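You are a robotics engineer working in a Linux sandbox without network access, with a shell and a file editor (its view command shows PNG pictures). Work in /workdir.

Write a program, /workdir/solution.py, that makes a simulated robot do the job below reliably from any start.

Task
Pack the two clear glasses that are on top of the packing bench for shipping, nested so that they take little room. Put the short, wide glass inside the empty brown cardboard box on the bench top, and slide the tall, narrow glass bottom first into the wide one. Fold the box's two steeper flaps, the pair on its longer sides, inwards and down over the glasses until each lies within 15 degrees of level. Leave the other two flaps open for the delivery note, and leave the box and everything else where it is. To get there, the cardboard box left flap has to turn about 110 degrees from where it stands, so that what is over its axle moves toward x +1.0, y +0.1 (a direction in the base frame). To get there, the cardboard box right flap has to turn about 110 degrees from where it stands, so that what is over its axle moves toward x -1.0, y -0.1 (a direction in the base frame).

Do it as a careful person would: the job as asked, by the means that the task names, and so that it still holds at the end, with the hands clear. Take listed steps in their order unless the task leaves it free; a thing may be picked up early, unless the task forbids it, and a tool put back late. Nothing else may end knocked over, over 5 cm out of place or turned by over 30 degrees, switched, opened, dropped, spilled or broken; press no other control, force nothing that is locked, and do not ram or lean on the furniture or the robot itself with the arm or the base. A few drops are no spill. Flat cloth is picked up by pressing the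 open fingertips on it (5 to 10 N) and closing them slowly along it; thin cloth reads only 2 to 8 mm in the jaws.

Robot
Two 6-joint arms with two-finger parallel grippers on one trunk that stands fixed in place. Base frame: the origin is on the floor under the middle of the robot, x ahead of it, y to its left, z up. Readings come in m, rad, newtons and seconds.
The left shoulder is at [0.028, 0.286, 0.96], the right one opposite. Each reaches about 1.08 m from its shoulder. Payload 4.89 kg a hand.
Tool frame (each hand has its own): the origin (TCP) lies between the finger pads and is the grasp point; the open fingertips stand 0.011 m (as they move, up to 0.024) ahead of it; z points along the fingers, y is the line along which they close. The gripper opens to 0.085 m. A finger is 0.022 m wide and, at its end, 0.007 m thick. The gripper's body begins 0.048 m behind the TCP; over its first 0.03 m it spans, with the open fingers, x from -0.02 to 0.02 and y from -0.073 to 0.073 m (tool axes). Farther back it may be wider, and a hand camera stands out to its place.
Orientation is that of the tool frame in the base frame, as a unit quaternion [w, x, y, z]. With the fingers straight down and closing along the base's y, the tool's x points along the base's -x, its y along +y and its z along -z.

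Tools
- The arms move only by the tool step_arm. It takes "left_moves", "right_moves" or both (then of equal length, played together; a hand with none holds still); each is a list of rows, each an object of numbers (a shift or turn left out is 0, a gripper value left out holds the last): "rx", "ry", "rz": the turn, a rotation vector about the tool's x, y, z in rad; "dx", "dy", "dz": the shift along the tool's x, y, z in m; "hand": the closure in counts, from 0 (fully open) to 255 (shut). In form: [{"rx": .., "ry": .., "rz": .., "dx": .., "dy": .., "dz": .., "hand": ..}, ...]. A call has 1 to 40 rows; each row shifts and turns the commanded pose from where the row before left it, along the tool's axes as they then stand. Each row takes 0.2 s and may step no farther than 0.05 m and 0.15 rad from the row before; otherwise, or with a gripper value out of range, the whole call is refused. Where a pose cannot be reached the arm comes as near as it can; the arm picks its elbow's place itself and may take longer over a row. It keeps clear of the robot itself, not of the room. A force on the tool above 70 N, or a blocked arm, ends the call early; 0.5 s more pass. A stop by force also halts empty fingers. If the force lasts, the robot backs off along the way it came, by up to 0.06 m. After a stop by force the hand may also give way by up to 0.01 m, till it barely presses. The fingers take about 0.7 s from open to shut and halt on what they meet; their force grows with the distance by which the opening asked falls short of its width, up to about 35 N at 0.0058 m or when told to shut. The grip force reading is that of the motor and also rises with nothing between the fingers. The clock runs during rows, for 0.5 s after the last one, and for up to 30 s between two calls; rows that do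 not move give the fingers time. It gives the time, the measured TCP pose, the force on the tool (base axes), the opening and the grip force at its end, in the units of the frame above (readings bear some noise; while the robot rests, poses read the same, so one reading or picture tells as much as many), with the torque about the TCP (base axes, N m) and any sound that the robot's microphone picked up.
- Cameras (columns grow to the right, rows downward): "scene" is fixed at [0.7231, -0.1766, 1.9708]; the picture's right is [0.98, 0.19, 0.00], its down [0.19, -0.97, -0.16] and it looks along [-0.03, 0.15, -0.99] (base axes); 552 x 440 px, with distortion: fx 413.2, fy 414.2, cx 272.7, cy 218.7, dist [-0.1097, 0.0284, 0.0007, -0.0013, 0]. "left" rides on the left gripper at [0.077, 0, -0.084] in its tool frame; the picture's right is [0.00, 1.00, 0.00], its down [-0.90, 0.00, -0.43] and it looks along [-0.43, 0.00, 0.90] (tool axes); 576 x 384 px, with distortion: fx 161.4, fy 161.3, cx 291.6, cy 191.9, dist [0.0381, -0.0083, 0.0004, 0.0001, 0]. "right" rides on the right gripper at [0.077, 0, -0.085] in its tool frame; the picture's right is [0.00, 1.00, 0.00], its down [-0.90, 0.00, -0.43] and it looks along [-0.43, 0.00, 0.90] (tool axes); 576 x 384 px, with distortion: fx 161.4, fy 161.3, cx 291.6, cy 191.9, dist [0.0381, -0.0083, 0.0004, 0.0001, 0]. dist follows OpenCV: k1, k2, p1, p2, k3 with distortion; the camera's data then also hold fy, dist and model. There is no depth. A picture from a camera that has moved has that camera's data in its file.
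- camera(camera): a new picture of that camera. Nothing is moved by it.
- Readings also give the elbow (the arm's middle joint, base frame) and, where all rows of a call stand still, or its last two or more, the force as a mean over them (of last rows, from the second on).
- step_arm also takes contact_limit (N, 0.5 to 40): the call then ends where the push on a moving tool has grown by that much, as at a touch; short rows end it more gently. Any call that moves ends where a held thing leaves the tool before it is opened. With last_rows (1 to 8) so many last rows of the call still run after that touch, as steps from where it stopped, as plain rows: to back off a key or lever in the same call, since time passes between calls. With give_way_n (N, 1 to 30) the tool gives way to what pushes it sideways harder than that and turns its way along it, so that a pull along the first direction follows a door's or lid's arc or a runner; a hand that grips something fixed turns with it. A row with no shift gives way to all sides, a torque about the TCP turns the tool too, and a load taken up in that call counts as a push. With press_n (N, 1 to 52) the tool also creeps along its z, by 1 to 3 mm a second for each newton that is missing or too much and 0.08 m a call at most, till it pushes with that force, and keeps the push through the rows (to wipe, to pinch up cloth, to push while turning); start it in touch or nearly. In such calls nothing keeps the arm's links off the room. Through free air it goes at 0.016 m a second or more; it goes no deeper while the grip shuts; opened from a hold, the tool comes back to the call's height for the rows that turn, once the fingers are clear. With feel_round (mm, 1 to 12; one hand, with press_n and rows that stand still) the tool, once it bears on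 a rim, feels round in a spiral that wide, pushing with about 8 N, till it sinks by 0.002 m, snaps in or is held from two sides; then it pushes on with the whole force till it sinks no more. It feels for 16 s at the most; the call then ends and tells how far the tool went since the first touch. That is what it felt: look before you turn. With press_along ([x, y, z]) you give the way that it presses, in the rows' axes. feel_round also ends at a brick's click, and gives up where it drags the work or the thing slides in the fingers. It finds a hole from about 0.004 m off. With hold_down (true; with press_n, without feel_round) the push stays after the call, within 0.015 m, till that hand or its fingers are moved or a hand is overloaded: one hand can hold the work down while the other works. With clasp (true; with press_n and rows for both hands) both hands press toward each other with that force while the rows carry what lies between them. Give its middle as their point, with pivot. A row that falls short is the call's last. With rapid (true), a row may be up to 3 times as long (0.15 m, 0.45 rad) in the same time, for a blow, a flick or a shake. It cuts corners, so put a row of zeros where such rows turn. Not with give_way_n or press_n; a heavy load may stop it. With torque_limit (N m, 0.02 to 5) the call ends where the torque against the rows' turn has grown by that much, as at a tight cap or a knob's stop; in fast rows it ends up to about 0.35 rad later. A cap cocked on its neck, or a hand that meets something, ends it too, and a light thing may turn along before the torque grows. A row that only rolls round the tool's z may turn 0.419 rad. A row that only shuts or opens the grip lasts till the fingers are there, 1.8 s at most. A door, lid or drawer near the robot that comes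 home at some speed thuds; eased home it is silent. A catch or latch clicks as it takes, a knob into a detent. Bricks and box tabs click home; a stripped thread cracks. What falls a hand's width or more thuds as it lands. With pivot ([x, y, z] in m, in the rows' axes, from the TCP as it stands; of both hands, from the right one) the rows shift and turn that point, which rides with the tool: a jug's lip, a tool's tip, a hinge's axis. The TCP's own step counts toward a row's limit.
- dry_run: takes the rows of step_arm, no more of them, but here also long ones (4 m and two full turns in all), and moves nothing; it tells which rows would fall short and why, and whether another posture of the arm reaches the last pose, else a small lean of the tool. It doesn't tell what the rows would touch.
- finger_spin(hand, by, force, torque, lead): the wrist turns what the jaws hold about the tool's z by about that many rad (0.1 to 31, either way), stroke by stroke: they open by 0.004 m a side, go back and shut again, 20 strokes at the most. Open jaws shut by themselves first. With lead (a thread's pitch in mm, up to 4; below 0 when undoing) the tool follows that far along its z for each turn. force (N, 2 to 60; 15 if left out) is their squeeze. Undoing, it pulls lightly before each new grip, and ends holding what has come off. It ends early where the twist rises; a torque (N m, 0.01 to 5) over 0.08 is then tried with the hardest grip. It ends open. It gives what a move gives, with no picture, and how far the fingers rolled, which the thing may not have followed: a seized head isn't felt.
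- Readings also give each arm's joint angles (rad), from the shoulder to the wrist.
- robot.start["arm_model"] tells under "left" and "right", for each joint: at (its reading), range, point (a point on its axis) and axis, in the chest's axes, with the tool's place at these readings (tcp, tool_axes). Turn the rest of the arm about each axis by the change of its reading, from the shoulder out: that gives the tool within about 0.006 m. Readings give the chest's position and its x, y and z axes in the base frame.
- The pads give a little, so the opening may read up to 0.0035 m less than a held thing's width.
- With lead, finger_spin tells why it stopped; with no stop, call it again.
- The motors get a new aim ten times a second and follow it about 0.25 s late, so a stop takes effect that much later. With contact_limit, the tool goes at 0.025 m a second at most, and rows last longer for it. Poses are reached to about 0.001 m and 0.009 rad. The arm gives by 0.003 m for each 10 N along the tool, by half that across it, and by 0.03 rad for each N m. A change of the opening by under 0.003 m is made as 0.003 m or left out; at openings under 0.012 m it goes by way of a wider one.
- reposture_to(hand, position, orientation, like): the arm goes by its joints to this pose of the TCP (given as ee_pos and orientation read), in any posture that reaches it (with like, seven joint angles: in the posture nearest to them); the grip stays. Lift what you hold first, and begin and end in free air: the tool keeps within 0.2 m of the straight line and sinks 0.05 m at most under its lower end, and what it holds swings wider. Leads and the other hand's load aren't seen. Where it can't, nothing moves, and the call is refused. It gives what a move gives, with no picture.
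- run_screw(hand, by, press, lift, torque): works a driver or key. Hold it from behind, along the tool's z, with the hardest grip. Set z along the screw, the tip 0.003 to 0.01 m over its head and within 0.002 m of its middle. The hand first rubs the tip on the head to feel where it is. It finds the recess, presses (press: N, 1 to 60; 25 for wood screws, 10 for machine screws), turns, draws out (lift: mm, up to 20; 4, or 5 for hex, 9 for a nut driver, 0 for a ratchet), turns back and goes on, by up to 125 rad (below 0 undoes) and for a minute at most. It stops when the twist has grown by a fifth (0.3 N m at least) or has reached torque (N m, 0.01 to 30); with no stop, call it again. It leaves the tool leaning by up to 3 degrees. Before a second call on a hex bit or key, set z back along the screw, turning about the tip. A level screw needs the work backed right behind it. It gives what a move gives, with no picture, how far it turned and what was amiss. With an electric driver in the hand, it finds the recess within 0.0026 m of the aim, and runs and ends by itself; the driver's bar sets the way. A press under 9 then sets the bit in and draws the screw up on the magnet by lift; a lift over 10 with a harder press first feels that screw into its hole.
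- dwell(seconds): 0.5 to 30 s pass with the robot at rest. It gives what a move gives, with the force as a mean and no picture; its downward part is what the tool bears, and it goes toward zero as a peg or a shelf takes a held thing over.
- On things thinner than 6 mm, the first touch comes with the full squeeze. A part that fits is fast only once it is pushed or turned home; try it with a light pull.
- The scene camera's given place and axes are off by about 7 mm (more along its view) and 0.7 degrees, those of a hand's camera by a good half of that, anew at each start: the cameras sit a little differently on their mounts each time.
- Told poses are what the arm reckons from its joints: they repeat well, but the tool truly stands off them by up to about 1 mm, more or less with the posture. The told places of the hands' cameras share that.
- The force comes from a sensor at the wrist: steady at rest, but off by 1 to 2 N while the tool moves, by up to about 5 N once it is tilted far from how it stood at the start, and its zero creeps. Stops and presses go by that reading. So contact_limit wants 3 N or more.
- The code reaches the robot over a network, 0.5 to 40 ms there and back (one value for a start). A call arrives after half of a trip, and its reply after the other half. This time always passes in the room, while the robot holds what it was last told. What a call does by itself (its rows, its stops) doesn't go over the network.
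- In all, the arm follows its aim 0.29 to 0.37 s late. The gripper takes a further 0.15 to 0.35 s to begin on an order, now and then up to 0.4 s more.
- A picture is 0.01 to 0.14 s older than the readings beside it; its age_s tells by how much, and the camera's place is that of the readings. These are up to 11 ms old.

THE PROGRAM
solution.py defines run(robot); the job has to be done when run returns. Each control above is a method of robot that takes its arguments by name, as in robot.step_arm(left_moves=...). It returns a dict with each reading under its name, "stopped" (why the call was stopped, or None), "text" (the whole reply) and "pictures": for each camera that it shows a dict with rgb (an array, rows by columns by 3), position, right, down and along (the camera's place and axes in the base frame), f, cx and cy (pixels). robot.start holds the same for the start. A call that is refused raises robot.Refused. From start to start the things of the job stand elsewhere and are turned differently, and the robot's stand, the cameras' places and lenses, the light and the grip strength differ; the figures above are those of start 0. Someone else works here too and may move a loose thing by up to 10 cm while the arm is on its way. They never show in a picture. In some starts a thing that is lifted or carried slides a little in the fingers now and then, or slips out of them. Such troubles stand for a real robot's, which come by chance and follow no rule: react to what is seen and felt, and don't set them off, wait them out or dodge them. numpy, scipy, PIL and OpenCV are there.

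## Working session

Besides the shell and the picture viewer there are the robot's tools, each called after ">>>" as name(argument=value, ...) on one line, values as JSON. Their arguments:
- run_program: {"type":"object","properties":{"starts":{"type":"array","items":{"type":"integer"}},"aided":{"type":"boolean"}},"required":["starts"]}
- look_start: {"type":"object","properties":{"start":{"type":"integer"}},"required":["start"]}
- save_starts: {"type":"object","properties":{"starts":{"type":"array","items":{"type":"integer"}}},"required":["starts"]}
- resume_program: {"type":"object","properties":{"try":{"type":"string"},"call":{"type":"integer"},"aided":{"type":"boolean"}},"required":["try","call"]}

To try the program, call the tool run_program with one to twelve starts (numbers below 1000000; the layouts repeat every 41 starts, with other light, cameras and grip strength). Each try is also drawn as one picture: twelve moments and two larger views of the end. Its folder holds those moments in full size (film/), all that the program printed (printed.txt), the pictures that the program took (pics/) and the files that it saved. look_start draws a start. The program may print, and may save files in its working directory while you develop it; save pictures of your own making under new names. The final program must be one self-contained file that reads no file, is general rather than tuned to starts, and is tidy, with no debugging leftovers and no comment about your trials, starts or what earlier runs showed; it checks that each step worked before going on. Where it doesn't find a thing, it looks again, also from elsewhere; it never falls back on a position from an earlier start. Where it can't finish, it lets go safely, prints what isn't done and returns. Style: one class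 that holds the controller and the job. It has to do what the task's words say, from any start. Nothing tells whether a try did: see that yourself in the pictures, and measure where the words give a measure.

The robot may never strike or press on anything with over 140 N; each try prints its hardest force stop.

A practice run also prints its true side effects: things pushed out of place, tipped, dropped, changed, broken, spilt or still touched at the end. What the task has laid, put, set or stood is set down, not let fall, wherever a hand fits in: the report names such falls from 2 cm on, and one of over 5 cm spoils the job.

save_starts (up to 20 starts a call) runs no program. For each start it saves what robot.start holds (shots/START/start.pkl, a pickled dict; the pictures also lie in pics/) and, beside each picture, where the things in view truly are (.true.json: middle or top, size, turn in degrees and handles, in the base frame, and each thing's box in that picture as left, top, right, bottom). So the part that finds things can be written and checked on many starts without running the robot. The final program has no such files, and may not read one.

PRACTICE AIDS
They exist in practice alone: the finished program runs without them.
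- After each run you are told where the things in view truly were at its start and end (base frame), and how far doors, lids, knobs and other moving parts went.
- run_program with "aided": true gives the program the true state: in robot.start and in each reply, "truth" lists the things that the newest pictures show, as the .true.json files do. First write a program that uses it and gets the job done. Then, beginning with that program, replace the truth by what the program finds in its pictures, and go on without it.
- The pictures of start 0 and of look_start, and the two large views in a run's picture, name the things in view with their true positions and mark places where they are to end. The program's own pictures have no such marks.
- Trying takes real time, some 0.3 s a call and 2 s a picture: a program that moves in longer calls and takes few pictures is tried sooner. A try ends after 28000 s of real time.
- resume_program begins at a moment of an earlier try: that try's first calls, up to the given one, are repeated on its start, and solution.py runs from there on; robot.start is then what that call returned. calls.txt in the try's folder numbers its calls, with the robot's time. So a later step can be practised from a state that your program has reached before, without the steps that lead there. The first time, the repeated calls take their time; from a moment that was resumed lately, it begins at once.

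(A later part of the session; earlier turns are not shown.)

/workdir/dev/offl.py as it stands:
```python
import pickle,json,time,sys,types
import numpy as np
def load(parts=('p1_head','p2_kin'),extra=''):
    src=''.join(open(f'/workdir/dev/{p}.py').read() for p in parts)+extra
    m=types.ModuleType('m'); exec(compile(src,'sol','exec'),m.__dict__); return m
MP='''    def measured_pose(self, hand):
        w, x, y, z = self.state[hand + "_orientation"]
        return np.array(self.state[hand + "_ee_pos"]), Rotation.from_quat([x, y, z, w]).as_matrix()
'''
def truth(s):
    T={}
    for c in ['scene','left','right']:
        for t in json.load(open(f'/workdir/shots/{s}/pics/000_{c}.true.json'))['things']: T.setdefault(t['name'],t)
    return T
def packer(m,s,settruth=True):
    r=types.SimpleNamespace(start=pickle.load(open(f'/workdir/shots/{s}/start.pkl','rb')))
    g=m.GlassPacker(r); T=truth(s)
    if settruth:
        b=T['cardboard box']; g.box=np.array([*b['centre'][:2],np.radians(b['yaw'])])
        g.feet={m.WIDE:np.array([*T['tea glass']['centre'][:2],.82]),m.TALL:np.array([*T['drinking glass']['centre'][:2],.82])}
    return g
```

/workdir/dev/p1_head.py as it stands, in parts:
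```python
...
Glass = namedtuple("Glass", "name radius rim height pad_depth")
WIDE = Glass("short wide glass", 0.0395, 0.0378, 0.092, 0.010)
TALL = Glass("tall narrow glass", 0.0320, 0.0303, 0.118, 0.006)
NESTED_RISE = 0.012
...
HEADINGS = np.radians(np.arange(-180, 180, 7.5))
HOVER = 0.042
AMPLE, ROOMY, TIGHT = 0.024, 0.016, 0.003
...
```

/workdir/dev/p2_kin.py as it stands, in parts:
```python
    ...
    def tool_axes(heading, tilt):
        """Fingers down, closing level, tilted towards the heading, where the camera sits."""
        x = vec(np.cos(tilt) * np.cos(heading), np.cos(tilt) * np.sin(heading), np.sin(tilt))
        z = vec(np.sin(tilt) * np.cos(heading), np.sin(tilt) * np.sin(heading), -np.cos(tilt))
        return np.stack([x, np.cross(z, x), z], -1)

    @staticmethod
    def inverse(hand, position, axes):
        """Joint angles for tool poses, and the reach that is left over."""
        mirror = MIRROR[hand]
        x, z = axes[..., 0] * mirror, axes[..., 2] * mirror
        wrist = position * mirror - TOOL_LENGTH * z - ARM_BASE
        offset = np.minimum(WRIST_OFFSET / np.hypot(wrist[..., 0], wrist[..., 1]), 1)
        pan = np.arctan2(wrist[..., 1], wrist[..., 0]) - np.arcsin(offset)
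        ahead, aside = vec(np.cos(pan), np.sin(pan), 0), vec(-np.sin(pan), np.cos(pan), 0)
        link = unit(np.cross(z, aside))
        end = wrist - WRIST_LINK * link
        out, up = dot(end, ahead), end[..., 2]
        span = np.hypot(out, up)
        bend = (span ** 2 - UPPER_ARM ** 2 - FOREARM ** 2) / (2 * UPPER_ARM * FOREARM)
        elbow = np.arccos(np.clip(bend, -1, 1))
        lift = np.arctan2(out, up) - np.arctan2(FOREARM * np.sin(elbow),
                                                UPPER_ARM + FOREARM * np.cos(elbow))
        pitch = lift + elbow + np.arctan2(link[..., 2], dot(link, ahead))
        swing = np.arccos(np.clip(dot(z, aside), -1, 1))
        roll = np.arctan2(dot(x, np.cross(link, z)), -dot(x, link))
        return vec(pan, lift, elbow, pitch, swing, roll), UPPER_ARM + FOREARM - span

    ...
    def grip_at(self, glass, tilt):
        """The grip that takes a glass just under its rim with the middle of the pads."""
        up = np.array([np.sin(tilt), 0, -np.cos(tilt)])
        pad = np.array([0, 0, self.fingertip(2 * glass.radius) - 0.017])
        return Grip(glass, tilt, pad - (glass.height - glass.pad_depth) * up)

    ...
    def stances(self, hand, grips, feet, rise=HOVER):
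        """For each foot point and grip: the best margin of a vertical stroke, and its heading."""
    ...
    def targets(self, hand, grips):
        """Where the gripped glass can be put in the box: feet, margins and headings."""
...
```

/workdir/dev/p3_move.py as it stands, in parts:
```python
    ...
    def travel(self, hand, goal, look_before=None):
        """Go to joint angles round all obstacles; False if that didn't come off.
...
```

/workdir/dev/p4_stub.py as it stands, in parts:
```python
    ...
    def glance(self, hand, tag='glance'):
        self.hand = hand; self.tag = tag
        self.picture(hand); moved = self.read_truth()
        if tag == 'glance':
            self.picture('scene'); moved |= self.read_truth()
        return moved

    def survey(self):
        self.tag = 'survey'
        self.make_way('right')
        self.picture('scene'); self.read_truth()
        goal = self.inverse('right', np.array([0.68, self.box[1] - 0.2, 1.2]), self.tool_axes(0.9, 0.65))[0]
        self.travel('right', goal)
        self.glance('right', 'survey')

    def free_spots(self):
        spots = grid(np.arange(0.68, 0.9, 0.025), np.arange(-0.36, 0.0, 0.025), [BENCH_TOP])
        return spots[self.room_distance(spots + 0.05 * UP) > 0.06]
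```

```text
DBG   send right 6 t 112.2 [ 0.3 -0.4 -0.4] [ 0.9 -1.6  2.2] [0.5, -0.1, 1.3] 0.0  []
DBG flaps {-1: np.float64(-90.0), 1: np.float64(-87.9)}
DBG  route right clear [ 51.3  51.3 115. ]
DBG   send right 22 t 117.7 [ 1.  -1.8 -1. ] [-3.9  6.1 -4.2] [0.4, 0.0, -0.3] 0.0  []
DONE

start 15: the program ran to its end; ended at 117 s after 63 calls; force stops 0; side effects: none; picture: runs/005_start15/film.png
truly, at the start (base frame, m): tea glass middle [0.945, -0.105, 0.866], turned 174.0 degrees; cardboard box middle [0.88, 0.127, 0.906], turned -62.0 degrees; drinking glass middle [0.844, -0.152, 0.879], turned 80.0 degrees; cardboard box left flap middle [0.82, 0.24, 1.048], turned to 25.0 degrees (shut -90.0, open 60.0); cardboard box right flap middle [0.94, 0.014, 1.048], turned to 25.0 degrees (shut -90.0, open 60.0); cardboard box front flap middle [0.726, 0.045, 1.027], turned to 60.0 degrees (shut -90.0, open 60.0)
truly, at the end (base frame, m): tea glass middle [0.846, 0.099, 0.872], turned -168.0 degrees; cardboard box middle [0.88, 0.127, 0.906], turned -62.0 degrees; cardboard box left flap middle [0.861, 0.163, 0.993], turned to -90.0 degrees (shut -90.0, open 60.0); cardboard box right flap middle [0.899, 0.091, 0.995], turned to -87.9 degrees (shut -90.0, open 60.0)
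truly, parts that move: cardboard box left flap turns from -90 (shut) to 60 (open) degrees: 25 at the start, -90 to 25.1 on the way, -90 at the end; cardboard box right flap turns from -90 (shut) to 60 (open) degrees: 25 at the start, -87.9 to 25.1 on the way, -87.9 at the end; cardboard box front flap turns from -90 (shut) to 60 (open) degrees: 60 at the start, 60 to 60 on the way, 60 at the end; brackets drawer slides from 0 (shut) to 312 (open) mm: 0 at the start, 0 to 0 on the way, 0 at the end; cardboard box back flap turns from -90 (shut) to 60 (open) degrees: 60 at the start, 60 to 60 on the way, 60 at the end; bag sealer arm turns from 36 (shut) to 0 (open) degrees: 36 at the start, 36 to 36 on the way, 36 at the end; hire remotes drawer slides from 0 (shut) to 312 (open) mm: 0 at the start, 0 to 0 on the way, 0 at the end

DBG  route right clear [18.1 18.1 26.6]
DBG   send right 17 t 42.3 [ 0.8 -0.3 -0. ] [-0.1 -3.4 -5.5] [-0.4, 0.4, 1.3] 0.0853  []
DBG   send right 5 t 44.0 [0.7 0.5 0.7] [ 3.4 -3.5 -1.9] [-0.3, -0.8, 1.3] 0.0853  []
DBG   send right 1 t 45.0 [0.6 0.7 0.7] [ 2.1 -5.9 -2.2] [-0.3, -0.8, 1.4] 0.0853  []
DBG   send right 9 t 47.5 [ 0.5 -0.5  0.7] [ 1.7 -4.7 -1.7] [-0.3, -0.2, 2.2] 0.0853  []
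DBG   held off [-0.   0.2 -0.2] tilt 0 0.1
DBG   send right 5 t 51.4 [ 0.  -0.1 -0.7] [ 2.2  0.5 -1.2] [-0.6, 0.1, -1.2] 0.0616  []
DBG  destination 0.0176 [ 0.008 -0.044 -0.155]
DBG  route right clear [35.  14.5 17. ]
DBG   send right 40 t 60.5 [-0.6  0.5 -0.9] [ 1.  -4.9  3.2] [-0.7, -0.2, -1.1] 0.0613  []
DBG   send right 33 t 67.8 [-0.7 -0.   0.5] [-4.2  0.6  5.4] [0.2, -0.3, -0.3] 0.0613  []
DBG   held off [ 2.5 -1.2 -9.3] tilt 5 3.8
DBG   held off [ 2.5 -1.2 -9.3] tilt 5 3.8
DBG   send right 11 t 70.8 [-0.3  0.3 -0.3] [-0.9  4.   1.5] [0.1, 0.0, -0.1] 0.0608  []
DBG   held off [  2.    0.9 -15.9] tilt 2 0.0
DBG   send right 17 t 75.1 [-0.3 -0.2  1.8] [-0.6  1.3  1.2] [0.6, 0.2, 2.2] 0.0608 stopped in row 17 (right hand): the force on the tool changed by as much as was asked; the commanded pose now  []
DBG  touch at 0.016830384185823166
DBG   send right 5 t 78.1 [0.  0.3 0.5] [-0.5  1.   1. ] [-0.5, 0.2, 1.4] 0.0853  []
DBG fold -1 right {'right': np.float64(0.027), 'left': np.float64(0.0328)}
DBG  route right clear [28.9 11.8 11.8]
DBG   send right 13 t 84.7 [-0.3  0.1 -0.6] [ 1.5 -2.4 -3.1] [0.5, -0.6, 3.2] 0.0  []
DBG   send right 9 t 87.2 [ 0.2  0.  -0.5] [0.7 2.8 3.6] [0.6, 0.1, 3.6] 0.0  []
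DBG   send right 20 t 91.9 [-0.4  0.   0.5] [5.9 5.6 1. ] [0.5, 0.0, 2.4] 0.0  []
DBG   send right 6 t 93.8 [ 0.   0.2 -0.5] [-0.7 -1.8 -0.6] [0.1, 0.5, 1.9] 0.0  []
DBG flaps {-1: np.float64(-87.9), 1: np.float64(25.1)}
DBG fold 1 right {'right': np.float64(0.0263), 'left': np.float64(0.0132)}
DBG  route right clear [51.3 11.8 11.8]
DBG   send right 31 t 102.1 [ 0.7 -0.1  0.3] [0.4 4.6 0.7] [-1.8, -0.2, -0.8] 0.0  []
DBG   send right 8 t 104.5 [-0.2  0.1  0. ] [ 2.1  0.3 -3.3] [-1.8, -0.7, -2.3] 0.0  []
DBG   send right 20 t 109.2 [0.4 0.2 0.3] [-2.9 -0.8  0.3] [-1.8, -0.5, -0.7] 0.0  ['heard: thud']
DBG   send right 6 t 111.1 [ 0.1 -0.  -0.5] [-0.7 -1.6  0.6] [-1.4, 0.2, -1.5] 0.0  []
DBG flaps {-1: np.float64(-90.0), 1: np.float64(-87.9)}
DBG  route right clear [ 51.2  51.2 115. ]
DBG   send right 22 t 116.6 [-0.2  0.5  1.3] [ 2.9  2.7 -1.7] [-0.1, 0.7, -0.5] 0.0  []
DONE
```

```bash
cd /workdir; for d in runs/005_*; do echo $d $(grep -c . $d/printed.txt); grep -E "transfer|moved|LOST|TILTED|no route|touch" $d/printed.txt | cut -c1-110; grep "held off" $d/printed.txt | sed 's/DBG   held off//' | awk '{printf "%s |", $0}' | sed 's/  */ /g' | sed 's/tilt [0-9]* [0-9.]*//g'; echo; done
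```

```text
runs/005_start1 81
DBG transfer short wide glass right tilt 10.0 value 0.0273 pick 0.0243 relay True
DBG  touch at 0.0009479899287354598
DBG transfer short wide glass left tilt 15.0 value 0.0249 pick 0.0249 relay False
DBG  touch at 0.0016799635696376214
DBG transfer tall narrow glass left tilt 25.0 value 0.0246 pick 0.0255 relay False
DBG  touch at -0.0001696158141768489
 [-0.1 0.1 -0.2]  | [-0.6 -0.5 0.3]  | [-0.6 -0.5 0.3]  | [-0.1 -0.1 -0.2]  | [-0.9 -0.4 0.1]  | [-0.2 -0.8 -0. ]  | [-0.2 -0.8 -0. ]  | [-0.7 -0.2 0. ]  | [ 0.1 -0. 0.1]  | [ 0.8 -0.7 1. ]  | [ 0.8 -0.7 0. ]  | [ 0.2 -1. 0.9]  |
runs/005_start10 59
DBG transfer short wide glass right tilt 20.0 value 0.0213 pick 0.0395 relay False
DBG  touch at 0.0024854525865152244
DBG transfer tall narrow glass right tilt 15.0 value 0.0244 pick 0.038 relay False
DBG  touch at 0.0005666016667978946
 [-0.1 0.1 -0. ]  | [-0.4 1.1 -1.1]  | [-0.4 0.1 -1.1]  | [-0.2 0.2 -0.2]  | [-0. 0.1 -0.1]  | [ 0.4 -0.1 0.1]  | [ 0.4 -0.1 0.1]  | [ 0.7 0.9 -0.1]  |
runs/005_start11 60
DBG transfer short wide glass right tilt 20.0 value 0.0178 pick 0.0336 relay False
DBG  touch at 0.0021854525865152574
DBG transfer tall narrow glass right tilt 15.0 value 0.0241 pick 0.0404 relay False
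DBG  touch at 0.004666601666797887
 [-0.1 -1. 0.1]  | [0. 0.3 0.8]  | [0. 0.3 0.8]  | [ 0.1 -0.1 -0.1]  | [-0. -0. -0.2]  | [ 0.9 0.7 -0.6]  | [ 0.9 0.7 -0.6]  | [ 1. 0.9 -4.9]  |
runs/005_start12 65
DBG transfer short wide glass right tilt 10.0 value 0.0245 pick 0.0318 relay False
DBG  touch at -0.000452010071264497
DBG transfer tall narrow glass left tilt 20.0 value 0.0257 pick 0.0257 relay False
DBG  touch at 0.002194667331990585
 [0.1 1. 0.1]  | [ 1.3 -0.3 0. ]  | [ 1.3 -0.3 0. ]  | [1.2 1.1 3.1]  | [ 1.1 -0.9 -0.2]  | [-0.5 -1. -1.2]  | [-0.5 -1. -1.2]  | [-0.2 -1. -1.2]  |
runs/005_start13 109
DBG transfer short wide glass right tilt -10.0 value 0.0272 pick 0.0242 relay True
DBG glass moved tea glass [ 0.915 -0.114  0.82 ] [ 0.961 -0.093  0.82 ]
DBG transfer short wide glass right tilt 20.0 value 0.0272 pick 0.0242 relay True
DBG  touch at 8.545258651526666e-05
DBG transfer short wide glass left tilt 15.0 value 0.0248 pick 0.0248 relay False
DBG  touch at 0.0029799635696375892
DBG transfer tall narrow glass right tilt -10.0 value 0.0287 pick 0.0315 relay True
DBG  touch at -5.3599213096000575e-05
DBG transfer tall narrow glass left tilt 15.0 value 0.0263 pick 0.0275 relay False
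DBG  touch at 0.0014666016667979065
 [ 0.1 -0.1 0.1]  | [ 0.1 -0.5 1.1]  | [ 0.1 -0.5 1.1]  | [ 0.1 -0.2 -0.2]  | [ 0.9 -1.8 0.1]  | [-0.1 -1.1 -2. ]  | [-0.1 -1.1 -2. ]  | [-0.3 -1. -1.8]  | [0.1 0. 0.2]  | [-0.1 -0.2 0.4]  | [-0.1 -0.2 0.4]  | [ 0. -0.2 0.1]  | [-1.2 -1.1 -0.3]  | [ 0.6 -1.7 -0.7]  | [ 0.6 -1.7 -1.7]  | [ 0.8 -0.8 -2. ]  |
runs/005_start14 60
DBG transfer short wide glass right tilt 15.0 value 0.0242 pick 0.0299 relay False
DBG  touch at 0.0020799635696375773
DBG transfer tall narrow glass right tilt 25.0 value 0.0234 pick 0.0234 relay False
DBG  touch at 0.00013038418582311806
 [-0. 0.9 0.1]  | [-0.7 1.1 -1. ]  | [-1.7 1.1 -1. ]  | [-0.5 1.2 0. ]  | [-1. 0.1 -0. ]  | [ 0.5 -0.4 0.4]  | [ 0.5 -0.4 0.4]  | [-0.1 0. 0.1]  |
runs/005_start15 59
DBG transfer short wide glass right tilt 15.0 value 0.0126 pick 0.0255 relay False
DBG  touch at 0.004279963569637668
DBG transfer tall narrow glass right tilt 25.0 value 0.0176 pick 0.025 relay False
DBG  touch at 0.016830384185823166
 [-0.1 -0.2 -0.1]  | [-0.8 -1.2 -1.7]  | [-0.8 -1.2 -2.7]  | [-1.6 -2.4 -2. ]  | [-0. 0.2 -0.2]  | [ 2.5 -1.2 -9.3]  | [ 2.5 -1.2 -9.3]  | [ 2. 0.9 -15.9]  |
runs/005_start2 85
DBG transfer short wide glass right tilt 55.0 value 0.027 pick 0.0213 relay True
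DBG  touch at 0.000666437244537299
DBG transfer short wide glass left tilt 15.0 value 0.0248 pick 0.0248 relay False
DBG  touch at 0.0024799635696376443
DBG transfer tall narrow glass right tilt 15.0 value 0.0203 pick 0.0274 relay False
DBG  touch at -0.00013339833320213934
 [-0.1 0.1 0. ]  | [0.9 0.8 0.2]  | [0.9 0.8 0.2]  | [ 0.1 0.8 -1. ]  | [ 0.1 0.2 -0. ]  | [ 0. 0.8 -0.8]  | [ 0. 0.8 -0.8]  | [-0.1 1.1 0.7]  | [0.3 0.7 0.1]  | [-0.5 -0.9 0.2]  | [-0.5 -0.9 0.2]  | [-1. -1.2 0. ]  |
runs/005_start5 83
DBG transfer short wide glass right tilt 55.0 value 0.0269 pick 0.024 relay True
DBG  touch at 0.0035664372445373127
DBG glass moved tea glass [ 0.68 -0.01  0.82] [ 0.688 -0.014  0.82 ]
DBG transfer short wide glass left tilt 15.0 value 0.0241 pick 0.0241 relay False
DBG  touch at 0.00957996356963764
DBG glass moved tea glass [0.8761452  0.16338836 0.824     ] [0.872 0.158 0.826]
DBG transfer tall narrow glass left tilt 5.0 value 0.0248 pick 0.0289 relay False
DBG  touch at 0.0005342184332022271
 [1. 0.1 0. ]  | [ 6. -2.3 -0.5]  | [ 6. -2.3 -0.5]  | [ 5.9 -3.1 0.1]  | [-0.6 -0.9 0.2]  | [-3.9 -3.2 -3.5]  | [-3.9 -3.2 -3.5]  | [-3.2 -4.4 -6.7]  | [-0. -0. 0.1]  | [ 0. 0.3 -0.2]  | [ 0. 0.3 -1.2]  | [ 0.1 -0.2 -0.9]  |
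runs/005_start6 69
DBG transfer short wide glass right tilt 15.0 value 0.024 pick 0.0345 relay False
DBG LOST
DBG transfer short wide glass right tilt 15.0 value 0.024 pick 0.0348 relay False
DBG  touch at 0.003479963569637645
DBG transfer tall narrow glass right tilt 5.0 value 0.0242 pick 0.0242 relay False
DBG  touch at 0.001034218433202172
 [ 0.8 -0.1 -0.1]  | [-0.1 -0. 0. ]  | [-0.1 -0.5 -1. ]  | [-0.1 -0.5 -1. ]  | [-0.4 -0.3 -1. ]  | [-0.1 -0. 0.1]  | [-0.8 -0.3 -0.8]  | [-0.8 -0.3 -1.8]  | [-1. -0.1 -0.9]  |
runs/005_start8 81
DBG transfer short wide glass right tilt 55.0 value 0.0272 pick 0.0233 relay True
DBG  touch at 0.0029664372445373788
DBG transfer short wide glass left tilt 15.0 value 0.0249 pick 0.026 relay False
DBG  touch at 0.003779963569637612
DBG transfer tall narrow glass left tilt 35.0 value 0.0187 pick 0.0246 relay False
DBG  touch at 0.001423627990712828
 [0.1 1.1 0. ]  | [-0.2 0.2 -2. ]  | [-0.2 0.2 -2. ]  | [-0. 0.9 -1.2]  | [-1.2 -0.3 -0.2]  | [ 0.5 -0.9 -1.4]  | [ 0.5 -0.9 -1.4]  | [-0.2 -0.1 -2. ]  | [ 0. -0.1 0. ]  | [-0.8 0.1 -1. ]  | [-0.8 0.1 -2. ]  | [-1. -0.1 -1.8]  |
runs/005_start9 87
DBG transfer short wide glass right tilt -10.0 value 0.0256 pick 0.0293 relay True
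DBG glass moved tea glass [ 0.833 -0.321  0.82 ] [ 0.82  -0.386  0.82 ]
DBG transfer short wide glass right tilt -10.0 value 0.0256 pick 0.0334 relay True
DBG  touch at 4.798992873544794e-05
DBG transfer short wide glass left tilt 30.0 value 0.0232 pick 0.0234 relay False
DBG  touch at 0.001920049980575489
DBG transfer tall narrow glass left tilt 30.0 value 0.0242 pick 0.0243 relay False
DBG  touch at 0.0011734804014715827
 [ 0. -0.1 0.1]  | [-0.5 -0.6 0.1]  | [-0.5 -0.6 0.1]  | [-0.1 -0.9 -0. ]  | [ 0.2 -0.8 0.2]  | [-0.5 -0.4 -0.4]  | [-0.5 -0.4 -0.4]  | [-0.4 -0.5 0.1]  | [-0. -0.2 -0.3]  | [ 0.3 -0.1 -0.9]  | [ 0.3 -0.1 -1.9]  | [-0. 0. -1.1]  |
```

```bash
cd /workdir; sed -n 1,32p runs/005_start6/printed.txt | cut -c1-170; echo; sed -n 1,36p runs/005_start5/printed.txt | cut -c1-170; cat runs/005_start6/calls.txt | head -30 | cut -c1-150
```

```text
DBG  route left clear [233.5 115.  115. ]
DBG   send left 11 t 3.1 [-0.3  0.6 -0.2] [ 3.2  4.7 -0.7] [-0.2, -0.5, 0.0] 0.0853  []
DBG  route right clear [193.5  93.1  93.1]
DBG   send right 22 t 8.6 [ 0.   0.4 -0.7] [ 1.7 -3.1 -0.3] [1.4, -0.5, -0.8] 0.0853  []
DBG transfer short wide glass right tilt 15.0 value 0.024 pick 0.0345 relay False
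DBG  route right clear [92.9 16.5 16.5]
DBG   send right 8 t 14.0 [0.1 0.1 0.7] [ 4.2  1.4 -2.4] [0.9, 0.8, -1.0] 0.0853  []
DBG   send right 5 t 15.7 [ 0.7 -0.1  0.3] [-3.5  3.3 -1.9] [0.9, 0.3, -0.1] 0.0853  []
DBG   send right 1 t 16.6 [ 0.7 -0.1  0.3] [-5.4  2.1  0.7] [0.8, 0.5, -0.3] 0.0853  []
DBG   send right 9 t 19.1 [0.6 0.4 0.3] [-3.1  0.1  0.7] [1.2, 1.0, -1.1] 0.0853  []
DBG   held off [ 0.8 -0.1 -0.1] tilt 0 0.1
DBG   send right 5 t 22.8 [0.1 0.6 0.4] [ 0.5 -0.4 -0.6] [0.6, 1.1, -0.6] 0.0684 stopped in row 5 (right hand): the held thing left the tool; the commanded pose is now th
DBG LOST
DBG transfer short wide glass right tilt 15.0 value 0.024 pick 0.0348 relay False
DBG  route right clear [16.5 16.5 16.5]
DBG   send right 8 t 29.5 [-0.   0.2 -0.9] [-2.8 -1.2 -0.6] [0.4, 0.1, -0.2] 0.0853  []
DBG   send right 1 t 30.4 [-0.   0.1 -0.5] [-4.6 -2.3  0.8] [0.8, 0.4, 0.3] 0.0853  []
DBG   send right 9 t 32.9 [ 0.2  0.2 -0.1] [-1.9 -0.8 -0.7] [1.2, 0.5, -0.6] 0.0853  []
DBG   held off [-0.1 -0.   0. ] tilt 0 0.1
DBG   send right 5 t 36.6 [-0.7 -0.6 -0.3] [-1.5 -0.6 -0.6] [0.6, 0.3, -3.6] 0.0792  []
DBG  destination 0.024 [ 0.008  0.008 -0.169]
DBG  route right clear [35.  29.9 30.5]
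DBG   send right 19 t 41.7 [ 0.6 -0.   0.4] [0.4 3.9 1.5] [0.0, -0.1, -2.7] 0.0785  []
DBG   held off [-0.1 -0.5 -1. ] tilt 12 12.6
DBG   held off [-0.1 -0.5 -1. ] tilt 12 12.6
DBG   send right 10 t 44.5 [0.4 0.4 0.1] [0.1 0.7 0.5] [0.2, 0.3, -2.9] 0.0785  []
DBG   held off [-0.4 -0.3 -1. ] tilt 1 0.0
DBG   send right 6 t 46.4 [ 0.5 -0.4 -0.4] [ 2.9  1.9 -1.1] [0.8, -0.2, -2.1] 0.0785  []
DBG   send right 14 t 48.6 [ 0.2 -0.4 15.5] [ 2.3  1.5 -0.9] [0.5, 1.0, -1.6] 0.0785 stopped in row 9 (right hand): the force on the tool changed by as much as was asked;
DBG  touch at 0.003479963569637645
DBG   send right 5 t 51.6 [ 0.2  0.  -0.3] [ 1.8  1.2 -0.7] [0.4, 1.0, -0.4] 0.0853  []
DBG transfer tall narrow glass right tilt 5.0 value 0.0242 pick 0.0242 relay False

DBG  route left clear [173.1 115.  115. ]
DBG   send left 11 t 3.1 [0.5 0.4 0.1] [4.3 3.  2.7] [0.4, -0.6, 0.6] 0.0851  []
DBG  route right clear [253.5 120.7 120.7]
DBG   send right 22 t 8.5 [-0.7  0.5  0.3] [ 3.7 -1.7 -0.6] [1.0, -0.8, -0.4] 0.0851  []
DBG transfer short wide glass right tilt 55.0 value 0.0269 pick 0.024 relay True
DBG  route right clear [120.8  17.1  17.1]
DBG   send right 10 t 13.4 [0.2 0.2 0.3] [-2.4  1.2 -2.3] [0.0, 0.8, 0.6] 0.0851  []
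DBG   send right 5 t 15.2 [0.4 0.  0.2] [-1.3  1.5  2.5] [0.7, 0.9, 0.1] 0.0851  []
DBG   send right 1 t 16.1 [ 0.4 -0.2 -0. ] [-1.3  1.5  2.5] [1.3, 0.9, 0.3] 0.0851  []
DBG   send right 9 t 18.5 [ 0.1 -0.3 -0. ] [-3.6  1.2  0.7] [1.4, 1.1, -0.5] 0.0851  []
DBG   held off [1.  0.1 0. ] tilt 0 0.0
DBG   send right 5 t 22.1 [0.2 0.2 0.1] [-0.3  1.   1.9] [0.7, 1.3, -3.0] 0.0779  []
DBG  relay spot [ 0.68 -0.01  0.82] [0.0246] 0.0245
DBG  route right clear [35.  29.4 35. ]
DBG   send right 40 t 33.2 [-0.1  0.1 -0.3] [0.3 2.2 1.5] [-0.3, -0.8, -2.5] 0.0776  []
DBG   send right 29 t 39.6 [-0.5 -0.3 -0.3] [ 2.2  4.5 -3.2] [0.1, -1.3, -2.5] 0.0776  []
DBG   held off [ 6.  -2.3 -0.5] tilt 6 2.6
DBG   held off [ 6.  -2.3 -0.5] tilt 6 2.6
DBG   send right 4 t 41.1 [ 0.3  0.3 -0.2] [ 1.1  0.3 -1.7] [0.2, -1.1, -2.3] 0.0776  []
DBG   held off [ 5.9 -3.1  0.1] tilt 6 0.0
DBG   send right 6 t 43.0 [ 0.6 -0.2 -0. ] [ 3.6  0.1 -2.2] [-0.3, -1.6, -2.4] 0.0776  []
DBG   send right 14 t 45.3 [ 0.6 -0.3 15.6] [ 0.7 -2.   1.5] [0.7, -1.3, 0.2] 0.0776 stopped in row 9 (right hand): the force on the tool changed by as much as was asked;
DBG  touch at 0.0035664372445373127
DBG   send right 5 t 48.2 [-0.1 -0.3 -0.4] [ 1.6 -2.3 -0.9] [0.1, -1.3, -0.8] 0.0851  []
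DBG glass moved tea glass [ 0.68 -0.01  0.82] [ 0.688 -0.014  0.82 ]
DBG transfer short wide glass left tilt 15.0 value 0.0241 pick 0.0241 relay False
DBG  route right clear [ 20.2  20.2 115. ]
DBG   send right 22 t 54.8 [-1.4  1.2 -0.5] [2.2 0.5 2.5] [-0.5, -0.2, 0.2] 0.0851  []
DBG  route left clear [114.8  16.5  16.5]
DBG   send left 21 t 61.0 [-2.9 -0.3  0.1] [-6.3 -5.5  4.3] [0.5, -0.1, -0.2] 0.0851  []
DBG   send left 6 t 62.8 [-2.2 -0.9 -0.1] [-3.6 -3.4  9.6] [0.6, 0.6, 0.4] 0.0851  []
DBG   send left 1 t 63.7 [-1.3 -1.  -0.1] [-2.4 -3.4  0.8] [0.8, 0.4, 0.1] 0.0851  []
DBG   send left 9 t 66.2 [-1.3 -0.5 -0.5] [-1.9 -2.8  0.6] [1.5, 0.6, 0.3] 0.0851  []
DBG   held off [-0.6 -0.9  0.2] tilt 0 0.1
DBG   send left 5 t 70.6 [ 0.2 -0.8 -0.8] [-1.6 -2.2  0.5] [1.1, 0.6, -3.0] 0.0788  []
DBG  destination 0.0245 [ 0.008 -0.008 -0.169]
1 3.1 s step_arm
2 3.1 s camera
3 8.6 s step_arm
4 8.6 s camera
5 14.0 s step_arm
6 14.0 s camera
7 14.0 s camera
8 15.7 s step_arm
9 15.7 s camera
10 16.6 s step_arm
11 19.1 s step_arm
12 21.1 s step_arm
13 21.1 s camera
14 22.8 s step_arm
15 24.3 s step_arm
16 24.3 s camera
17 24.3 s camera
18 27.2 s camera
19 27.2 s camera
20 29.5 s step_arm
21 29.5 s camera
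22 30.4 s step_arm
23 32.9 s step_arm
24 34.9 s step_arm
25 34.9 s camera
26 36.6 s step_arm
27 41.7 s step_arm
28 41.7 s camera
29 41.8 s camera
30 44.5 s step_arm
```

```bash
cd /workdir; cat > dev/data.py <<'EOF'
import pickle,glob,cv2,numpy as np,json,os
def snap(f):
    d=pickle.load(open(f,'rb')); d['pic']['rgb']=cv2.imdecode(d['pic']['rgb'],1); d['file']=f
    for k in ('position','right','down','along'): d['pic'][k]=np.array(d['pic'][k],float)
    d['T']={t['name']:t for t in (d['truth'] or [])}
    return d
def snaps(run): return [snap(f) for f in sorted(glob.glob(f'/workdir/runs/{run}/snap[0-9][0-9][0-9]_*.pkl'))]
def montage(ims,cols,name,labels=None):
    h=max(i.shape[0] for i in ims); w=max(i.shape[1] for i in ims)
    rows=(len(ims)+cols-1)//cols; M=np.zeros((rows*h,cols*w,3),np.uint8)
    for k,i in enumerate(ims):
        i=np.ascontiguousarray(i if i.ndim==3 else np.dstack([i]*3)).astype(np.uint8)
        if labels: cv2.putText(i,str(labels[k]),(3,13),0,.45,(0,255,255),1)
        M[k//cols*h:k//cols*h+i.shape[0],k%cols*w:k%cols*w+i.shape[1]]=i
    cv2.imwrite(f'/workdir/view/{name}.png',M[...,::-1])
EOF
cd dev; python3 -c "
from data import *
S=[s for s in snaps('005_start15')]
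S=[s for s in S if s['name']!='scene'][:12]
montage([s['pic']['rgb'] for s in S],3,'m',[s['tag'] for s in S])
"; cd ..; for s in 9 13; do grep -n -B4 "glass moved" runs/005_start$s/printed.txt | cut -c1-120; done; cat dev/t5.py
```

```text
5-DBG transfer short wide glass right tilt -10.0 value 0.0256 pick 0.0293 relay True
6-DBG  route right clear [100.2  16.7  16.7]
7-DBG   send right 33 t 18.8 [ 0.4 -0.2 -0.1] [-1.1  4.   1.3] [0.5, -0.2, -0.4] 0.0852  []
8-DBG   send right 7 t 21.0 [-0.2  0.2 -0.1] [-2.2 -2.8  1.5] [0.7, 0.2, 0.3] 0.0852  []
9:DBG glass moved tea glass [ 0.833 -0.321  0.82 ] [ 0.82  -0.386  0.82 ]
5-DBG transfer short wide glass right tilt -10.0 value 0.0272 pick 0.0242 relay True
6-DBG  route right clear [108.   16.7  16.7]
7-DBG   send right 28 t 19.4 [-0.2  0.8 -0.2] [-6.6 -1.5  1.7] [-0.5, -0.7, -0.2] 0.085  []
8-DBG   send right 6 t 21.4 [ 0.4 -0.2 -0.9] [3.  0.6 0.2] [-0.6, -0.8, -0.3] 0.085  []
9:DBG glass moved tea glass [ 0.915 -0.114  0.82 ] [ 0.961 -0.093  0.82 ]
from offl import *
m=load(extra=MP)
for s in range(int(sys.argv[1]),20,2):
    g=packer(m,s); t=time.time(); line=f'{s:2d}'
    if s==0:
        q=g.inverse('left',*g.aim['left'])[0]; print(q,np.abs(g.forward('left',q)[0]-g.aim['left'][0]).max(),np.abs(g.forward('left',q)[1]-g.aim['left'][1]).max(),g.forward('left',m.PARKED)[0])
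    grips=[g.grip_at(m.WIDE,a) for a in m.TILTS]
    for h in m.HANDS:
        feet,M,H=g.targets(h,grips); P,PH=g.stances(h,grips,g.feet[m.WIDE][None])
        i,j=np.unravel_index(M.argmax(),M.shape); B=np.minimum(M,P); k,l=np.unravel_index(B.argmax(),B.shape)
        line+=f' | {h} put {M.max()*1e3:5.1f} t{np.degrees(m.TILTS[j]):3.0f} pick {max(P.max()*1e3,-99):5.1f} both {max(B.max()*1e3,-99):5.1f} t{np.degrees(m.TILTS[l]):3.0f}'
    line+=f' {time.time()-t:.1f}s'; t=time.time(); g.feet={}
    order=sorted(m.SIDES,key=lambda sd:sd*np.cos(g.box[2]))
    for sd in order:
        line+=' | fold '+' '.join(f'{max(g.plan_fold(h,sd)[0]*1e3,-99):5.1f}' for h in m.HANDS); g.flaps[sd]=m.FOLDED
    print(line+f' {time.time()-t:.1f}s',flush=True)
```

View /workdir/view/m.png

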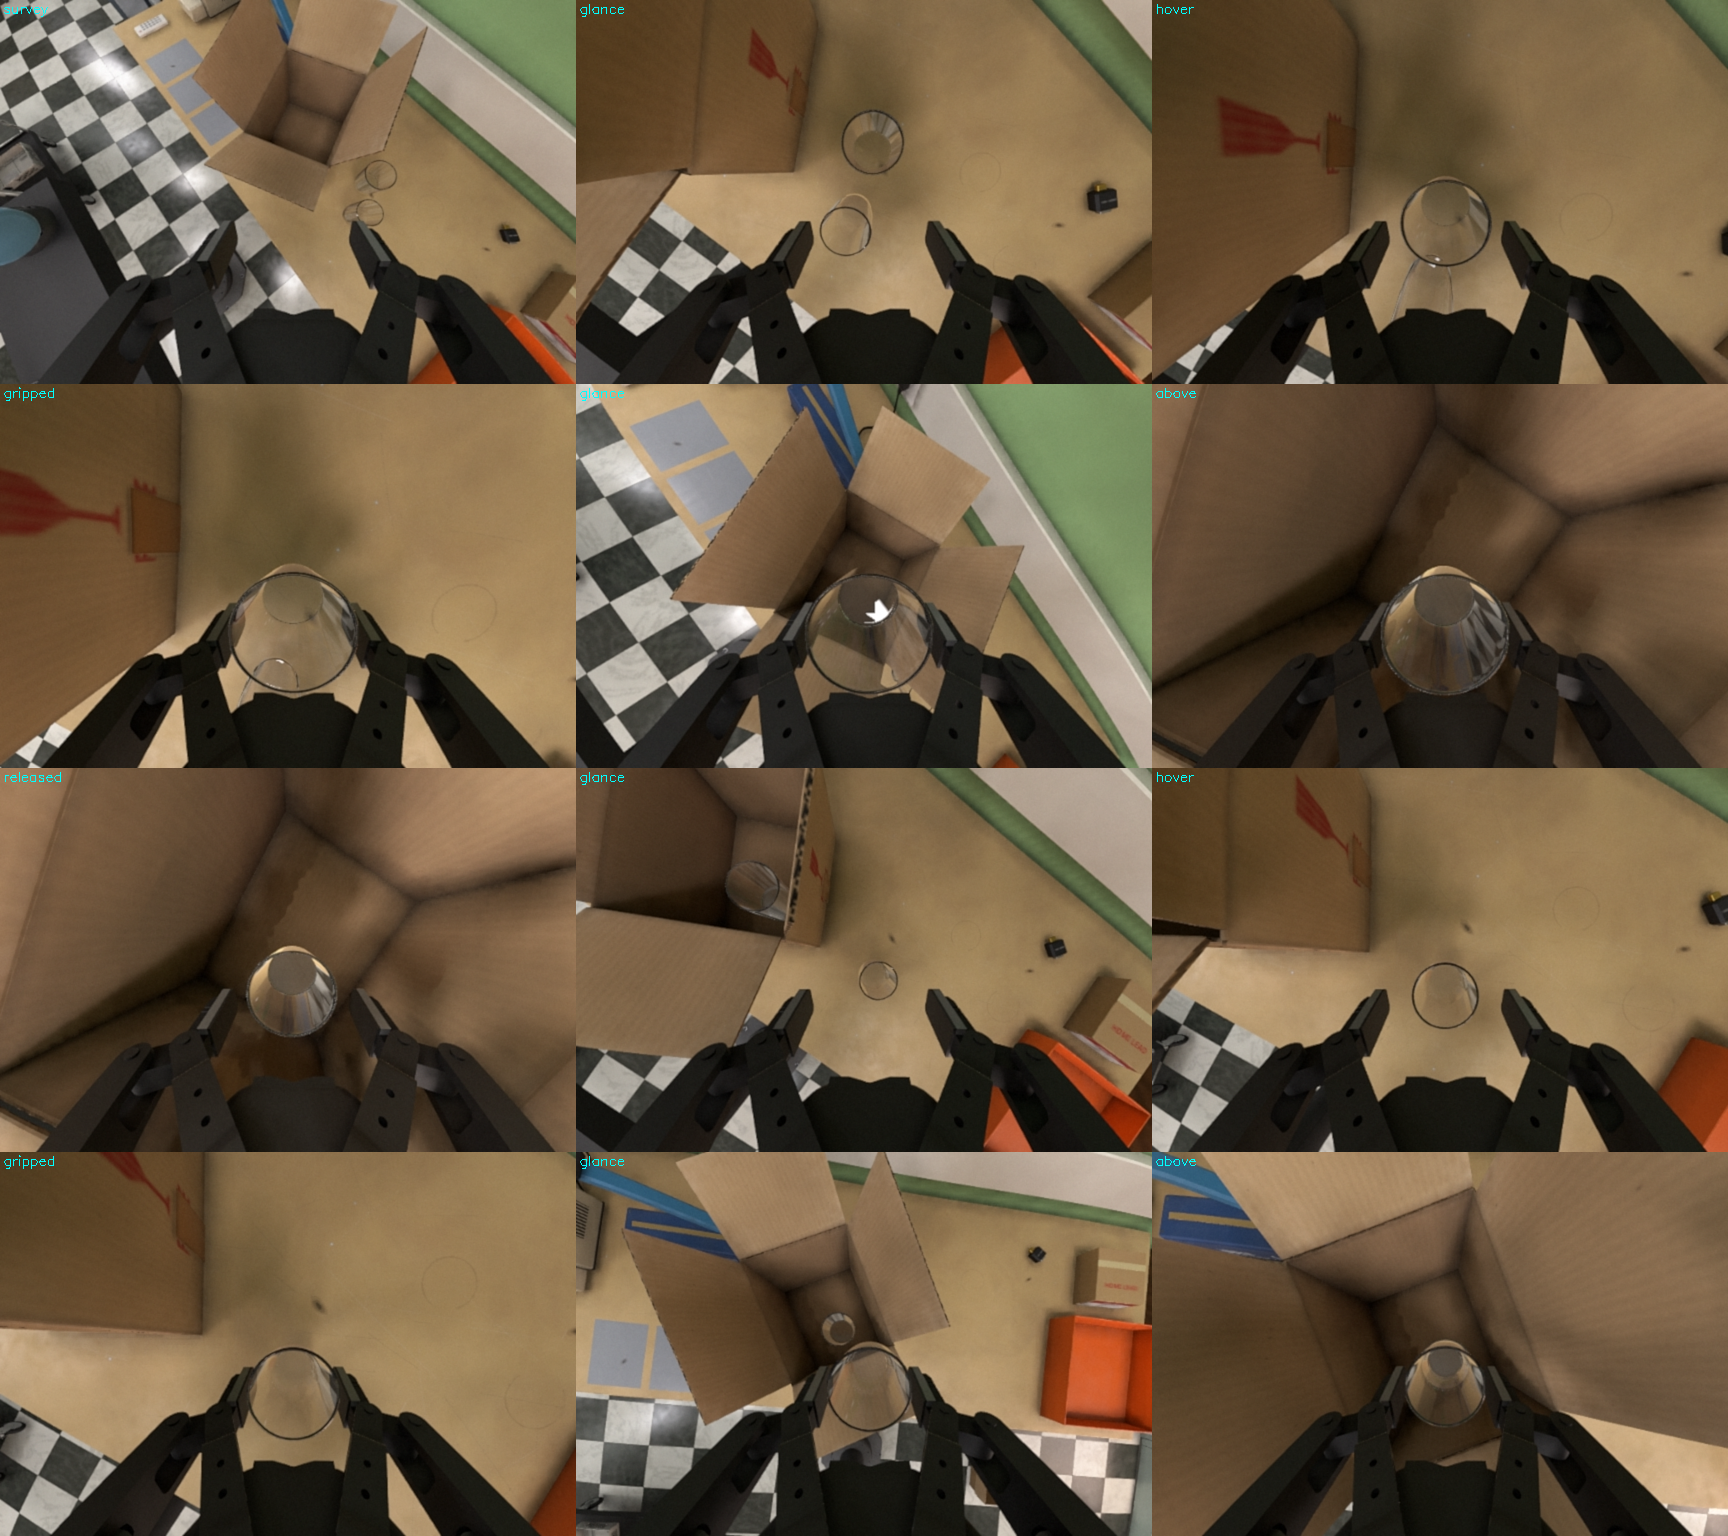

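```bash
cd /workdir/dev; cat > t6.py <<'EOF'
from offl import *
import re
src=open('p1_head.py').read()
def variant(w,t,h):
    s=src.replace('0.092, 0.010)',f'0.092, {w})').replace('0.118, 0.006)',f'0.118, {t})').replace('HOVER = 0.042',f'HOVER = {h}')
    open(f'/workdir/dev/_v{sys.argv[1]}.py','w').write(s); return load((f'_v{sys.argv[1]}','p2_kin'),MP)
m=variant(*[(0.010,0.006,0.042),(0.016,0.013,0.048)][int(sys.argv[1])])
out=[]
for s in range(20):
    g=packer(m,s); grips=[g.grip_at(m.WIDE,a) for a in m.TILTS]
    put=max(g.targets(h,grips)[1].max() for h in m.HANDS)
    pw=max(g.stances(h,grips,g.feet[m.WIDE][None])[0].max() for h in m.HANDS)
    pt=max(g.stances(h,[g.grip_at(m.TALL,a) for a in m.TILTS],g.feet[m.TALL][None])[0].max() for h in m.HANDS)
    out.append((put,pw,pt))
print((np.array(out).T*1e3).round().astype(int))
EOF
python3 t6.py 0 > a.txt & python3 t6.py 1 > b.txt; wait; cat a.txt b.txt; rm _v?.py
```

```text
[[24 25 25 22 25 25 25 16 25 25 24 18 24 25 24 13 20 24 25 14]
 [15 34 21 30 22 24 35 27 23 31 40 35 36 26 30 26 32 24 32 25]
 [27 42 29 40 31 33 27 27 42 27 39 37 39 39 26 26 36 25 37 34]]
[[23 25 25 20 25 24 25 15 25 25 24 16 24 25 24 11 17 24 25 10]
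 [13 34 21 30 22 24 35 27 23 31 40 35 36 26 30 25 31 23 32 25]
 [27 42 30 40 31 33 27 27 42 27 39 37 39 39 25 26 36 25 37 34]]
```

```bash
cd /workdir/dev; sed -i 's/0.092, 0.010)/0.092, 0.015)/; s/0.118, 0.006)/0.118, 0.013)/; s/^HOVER = 0.042/HOVER = 0.048/' p1_head.py
cat > p6_dbg.py <<'EOF'


import builtins, time as _time
_log = open('log.txt', 'w')
def print(*a, **k):
    builtins.print(*a, **k, file=_log, flush=True)
    if not str(a[0]).startswith('DBG') or any(w in str(a[0]) for w in ('LOST', 'TILTED', 'moved', 'no route')):
        builtins.print(str(' '.join(map(str, a)))[:140])
EOF
python3 - <<'EOF'
s=open('p4_stub.py').read()
s=s.replace("""        self.glance('right', 'survey')
""","""        self.glance('right', 'survey')
        if not hasattr(self, 'again'):
            self.again = True
            goal = self.inverse('right', np.array([0.8, min(self.box[1] - 0.42, -0.25), 1.12]), self.tool_axes(1.3, 0.35))[0]
            self.travel('right', goal)
            self.glance('right', 'survey2')
""")
open('p4_stub.py','w').write(s)
EOF
cat p1_head.py p2_kin.py p3_move.py p4_stub.py p5_job.py p6_dbg.py > ../solution.py
```

```text
(no output)
```

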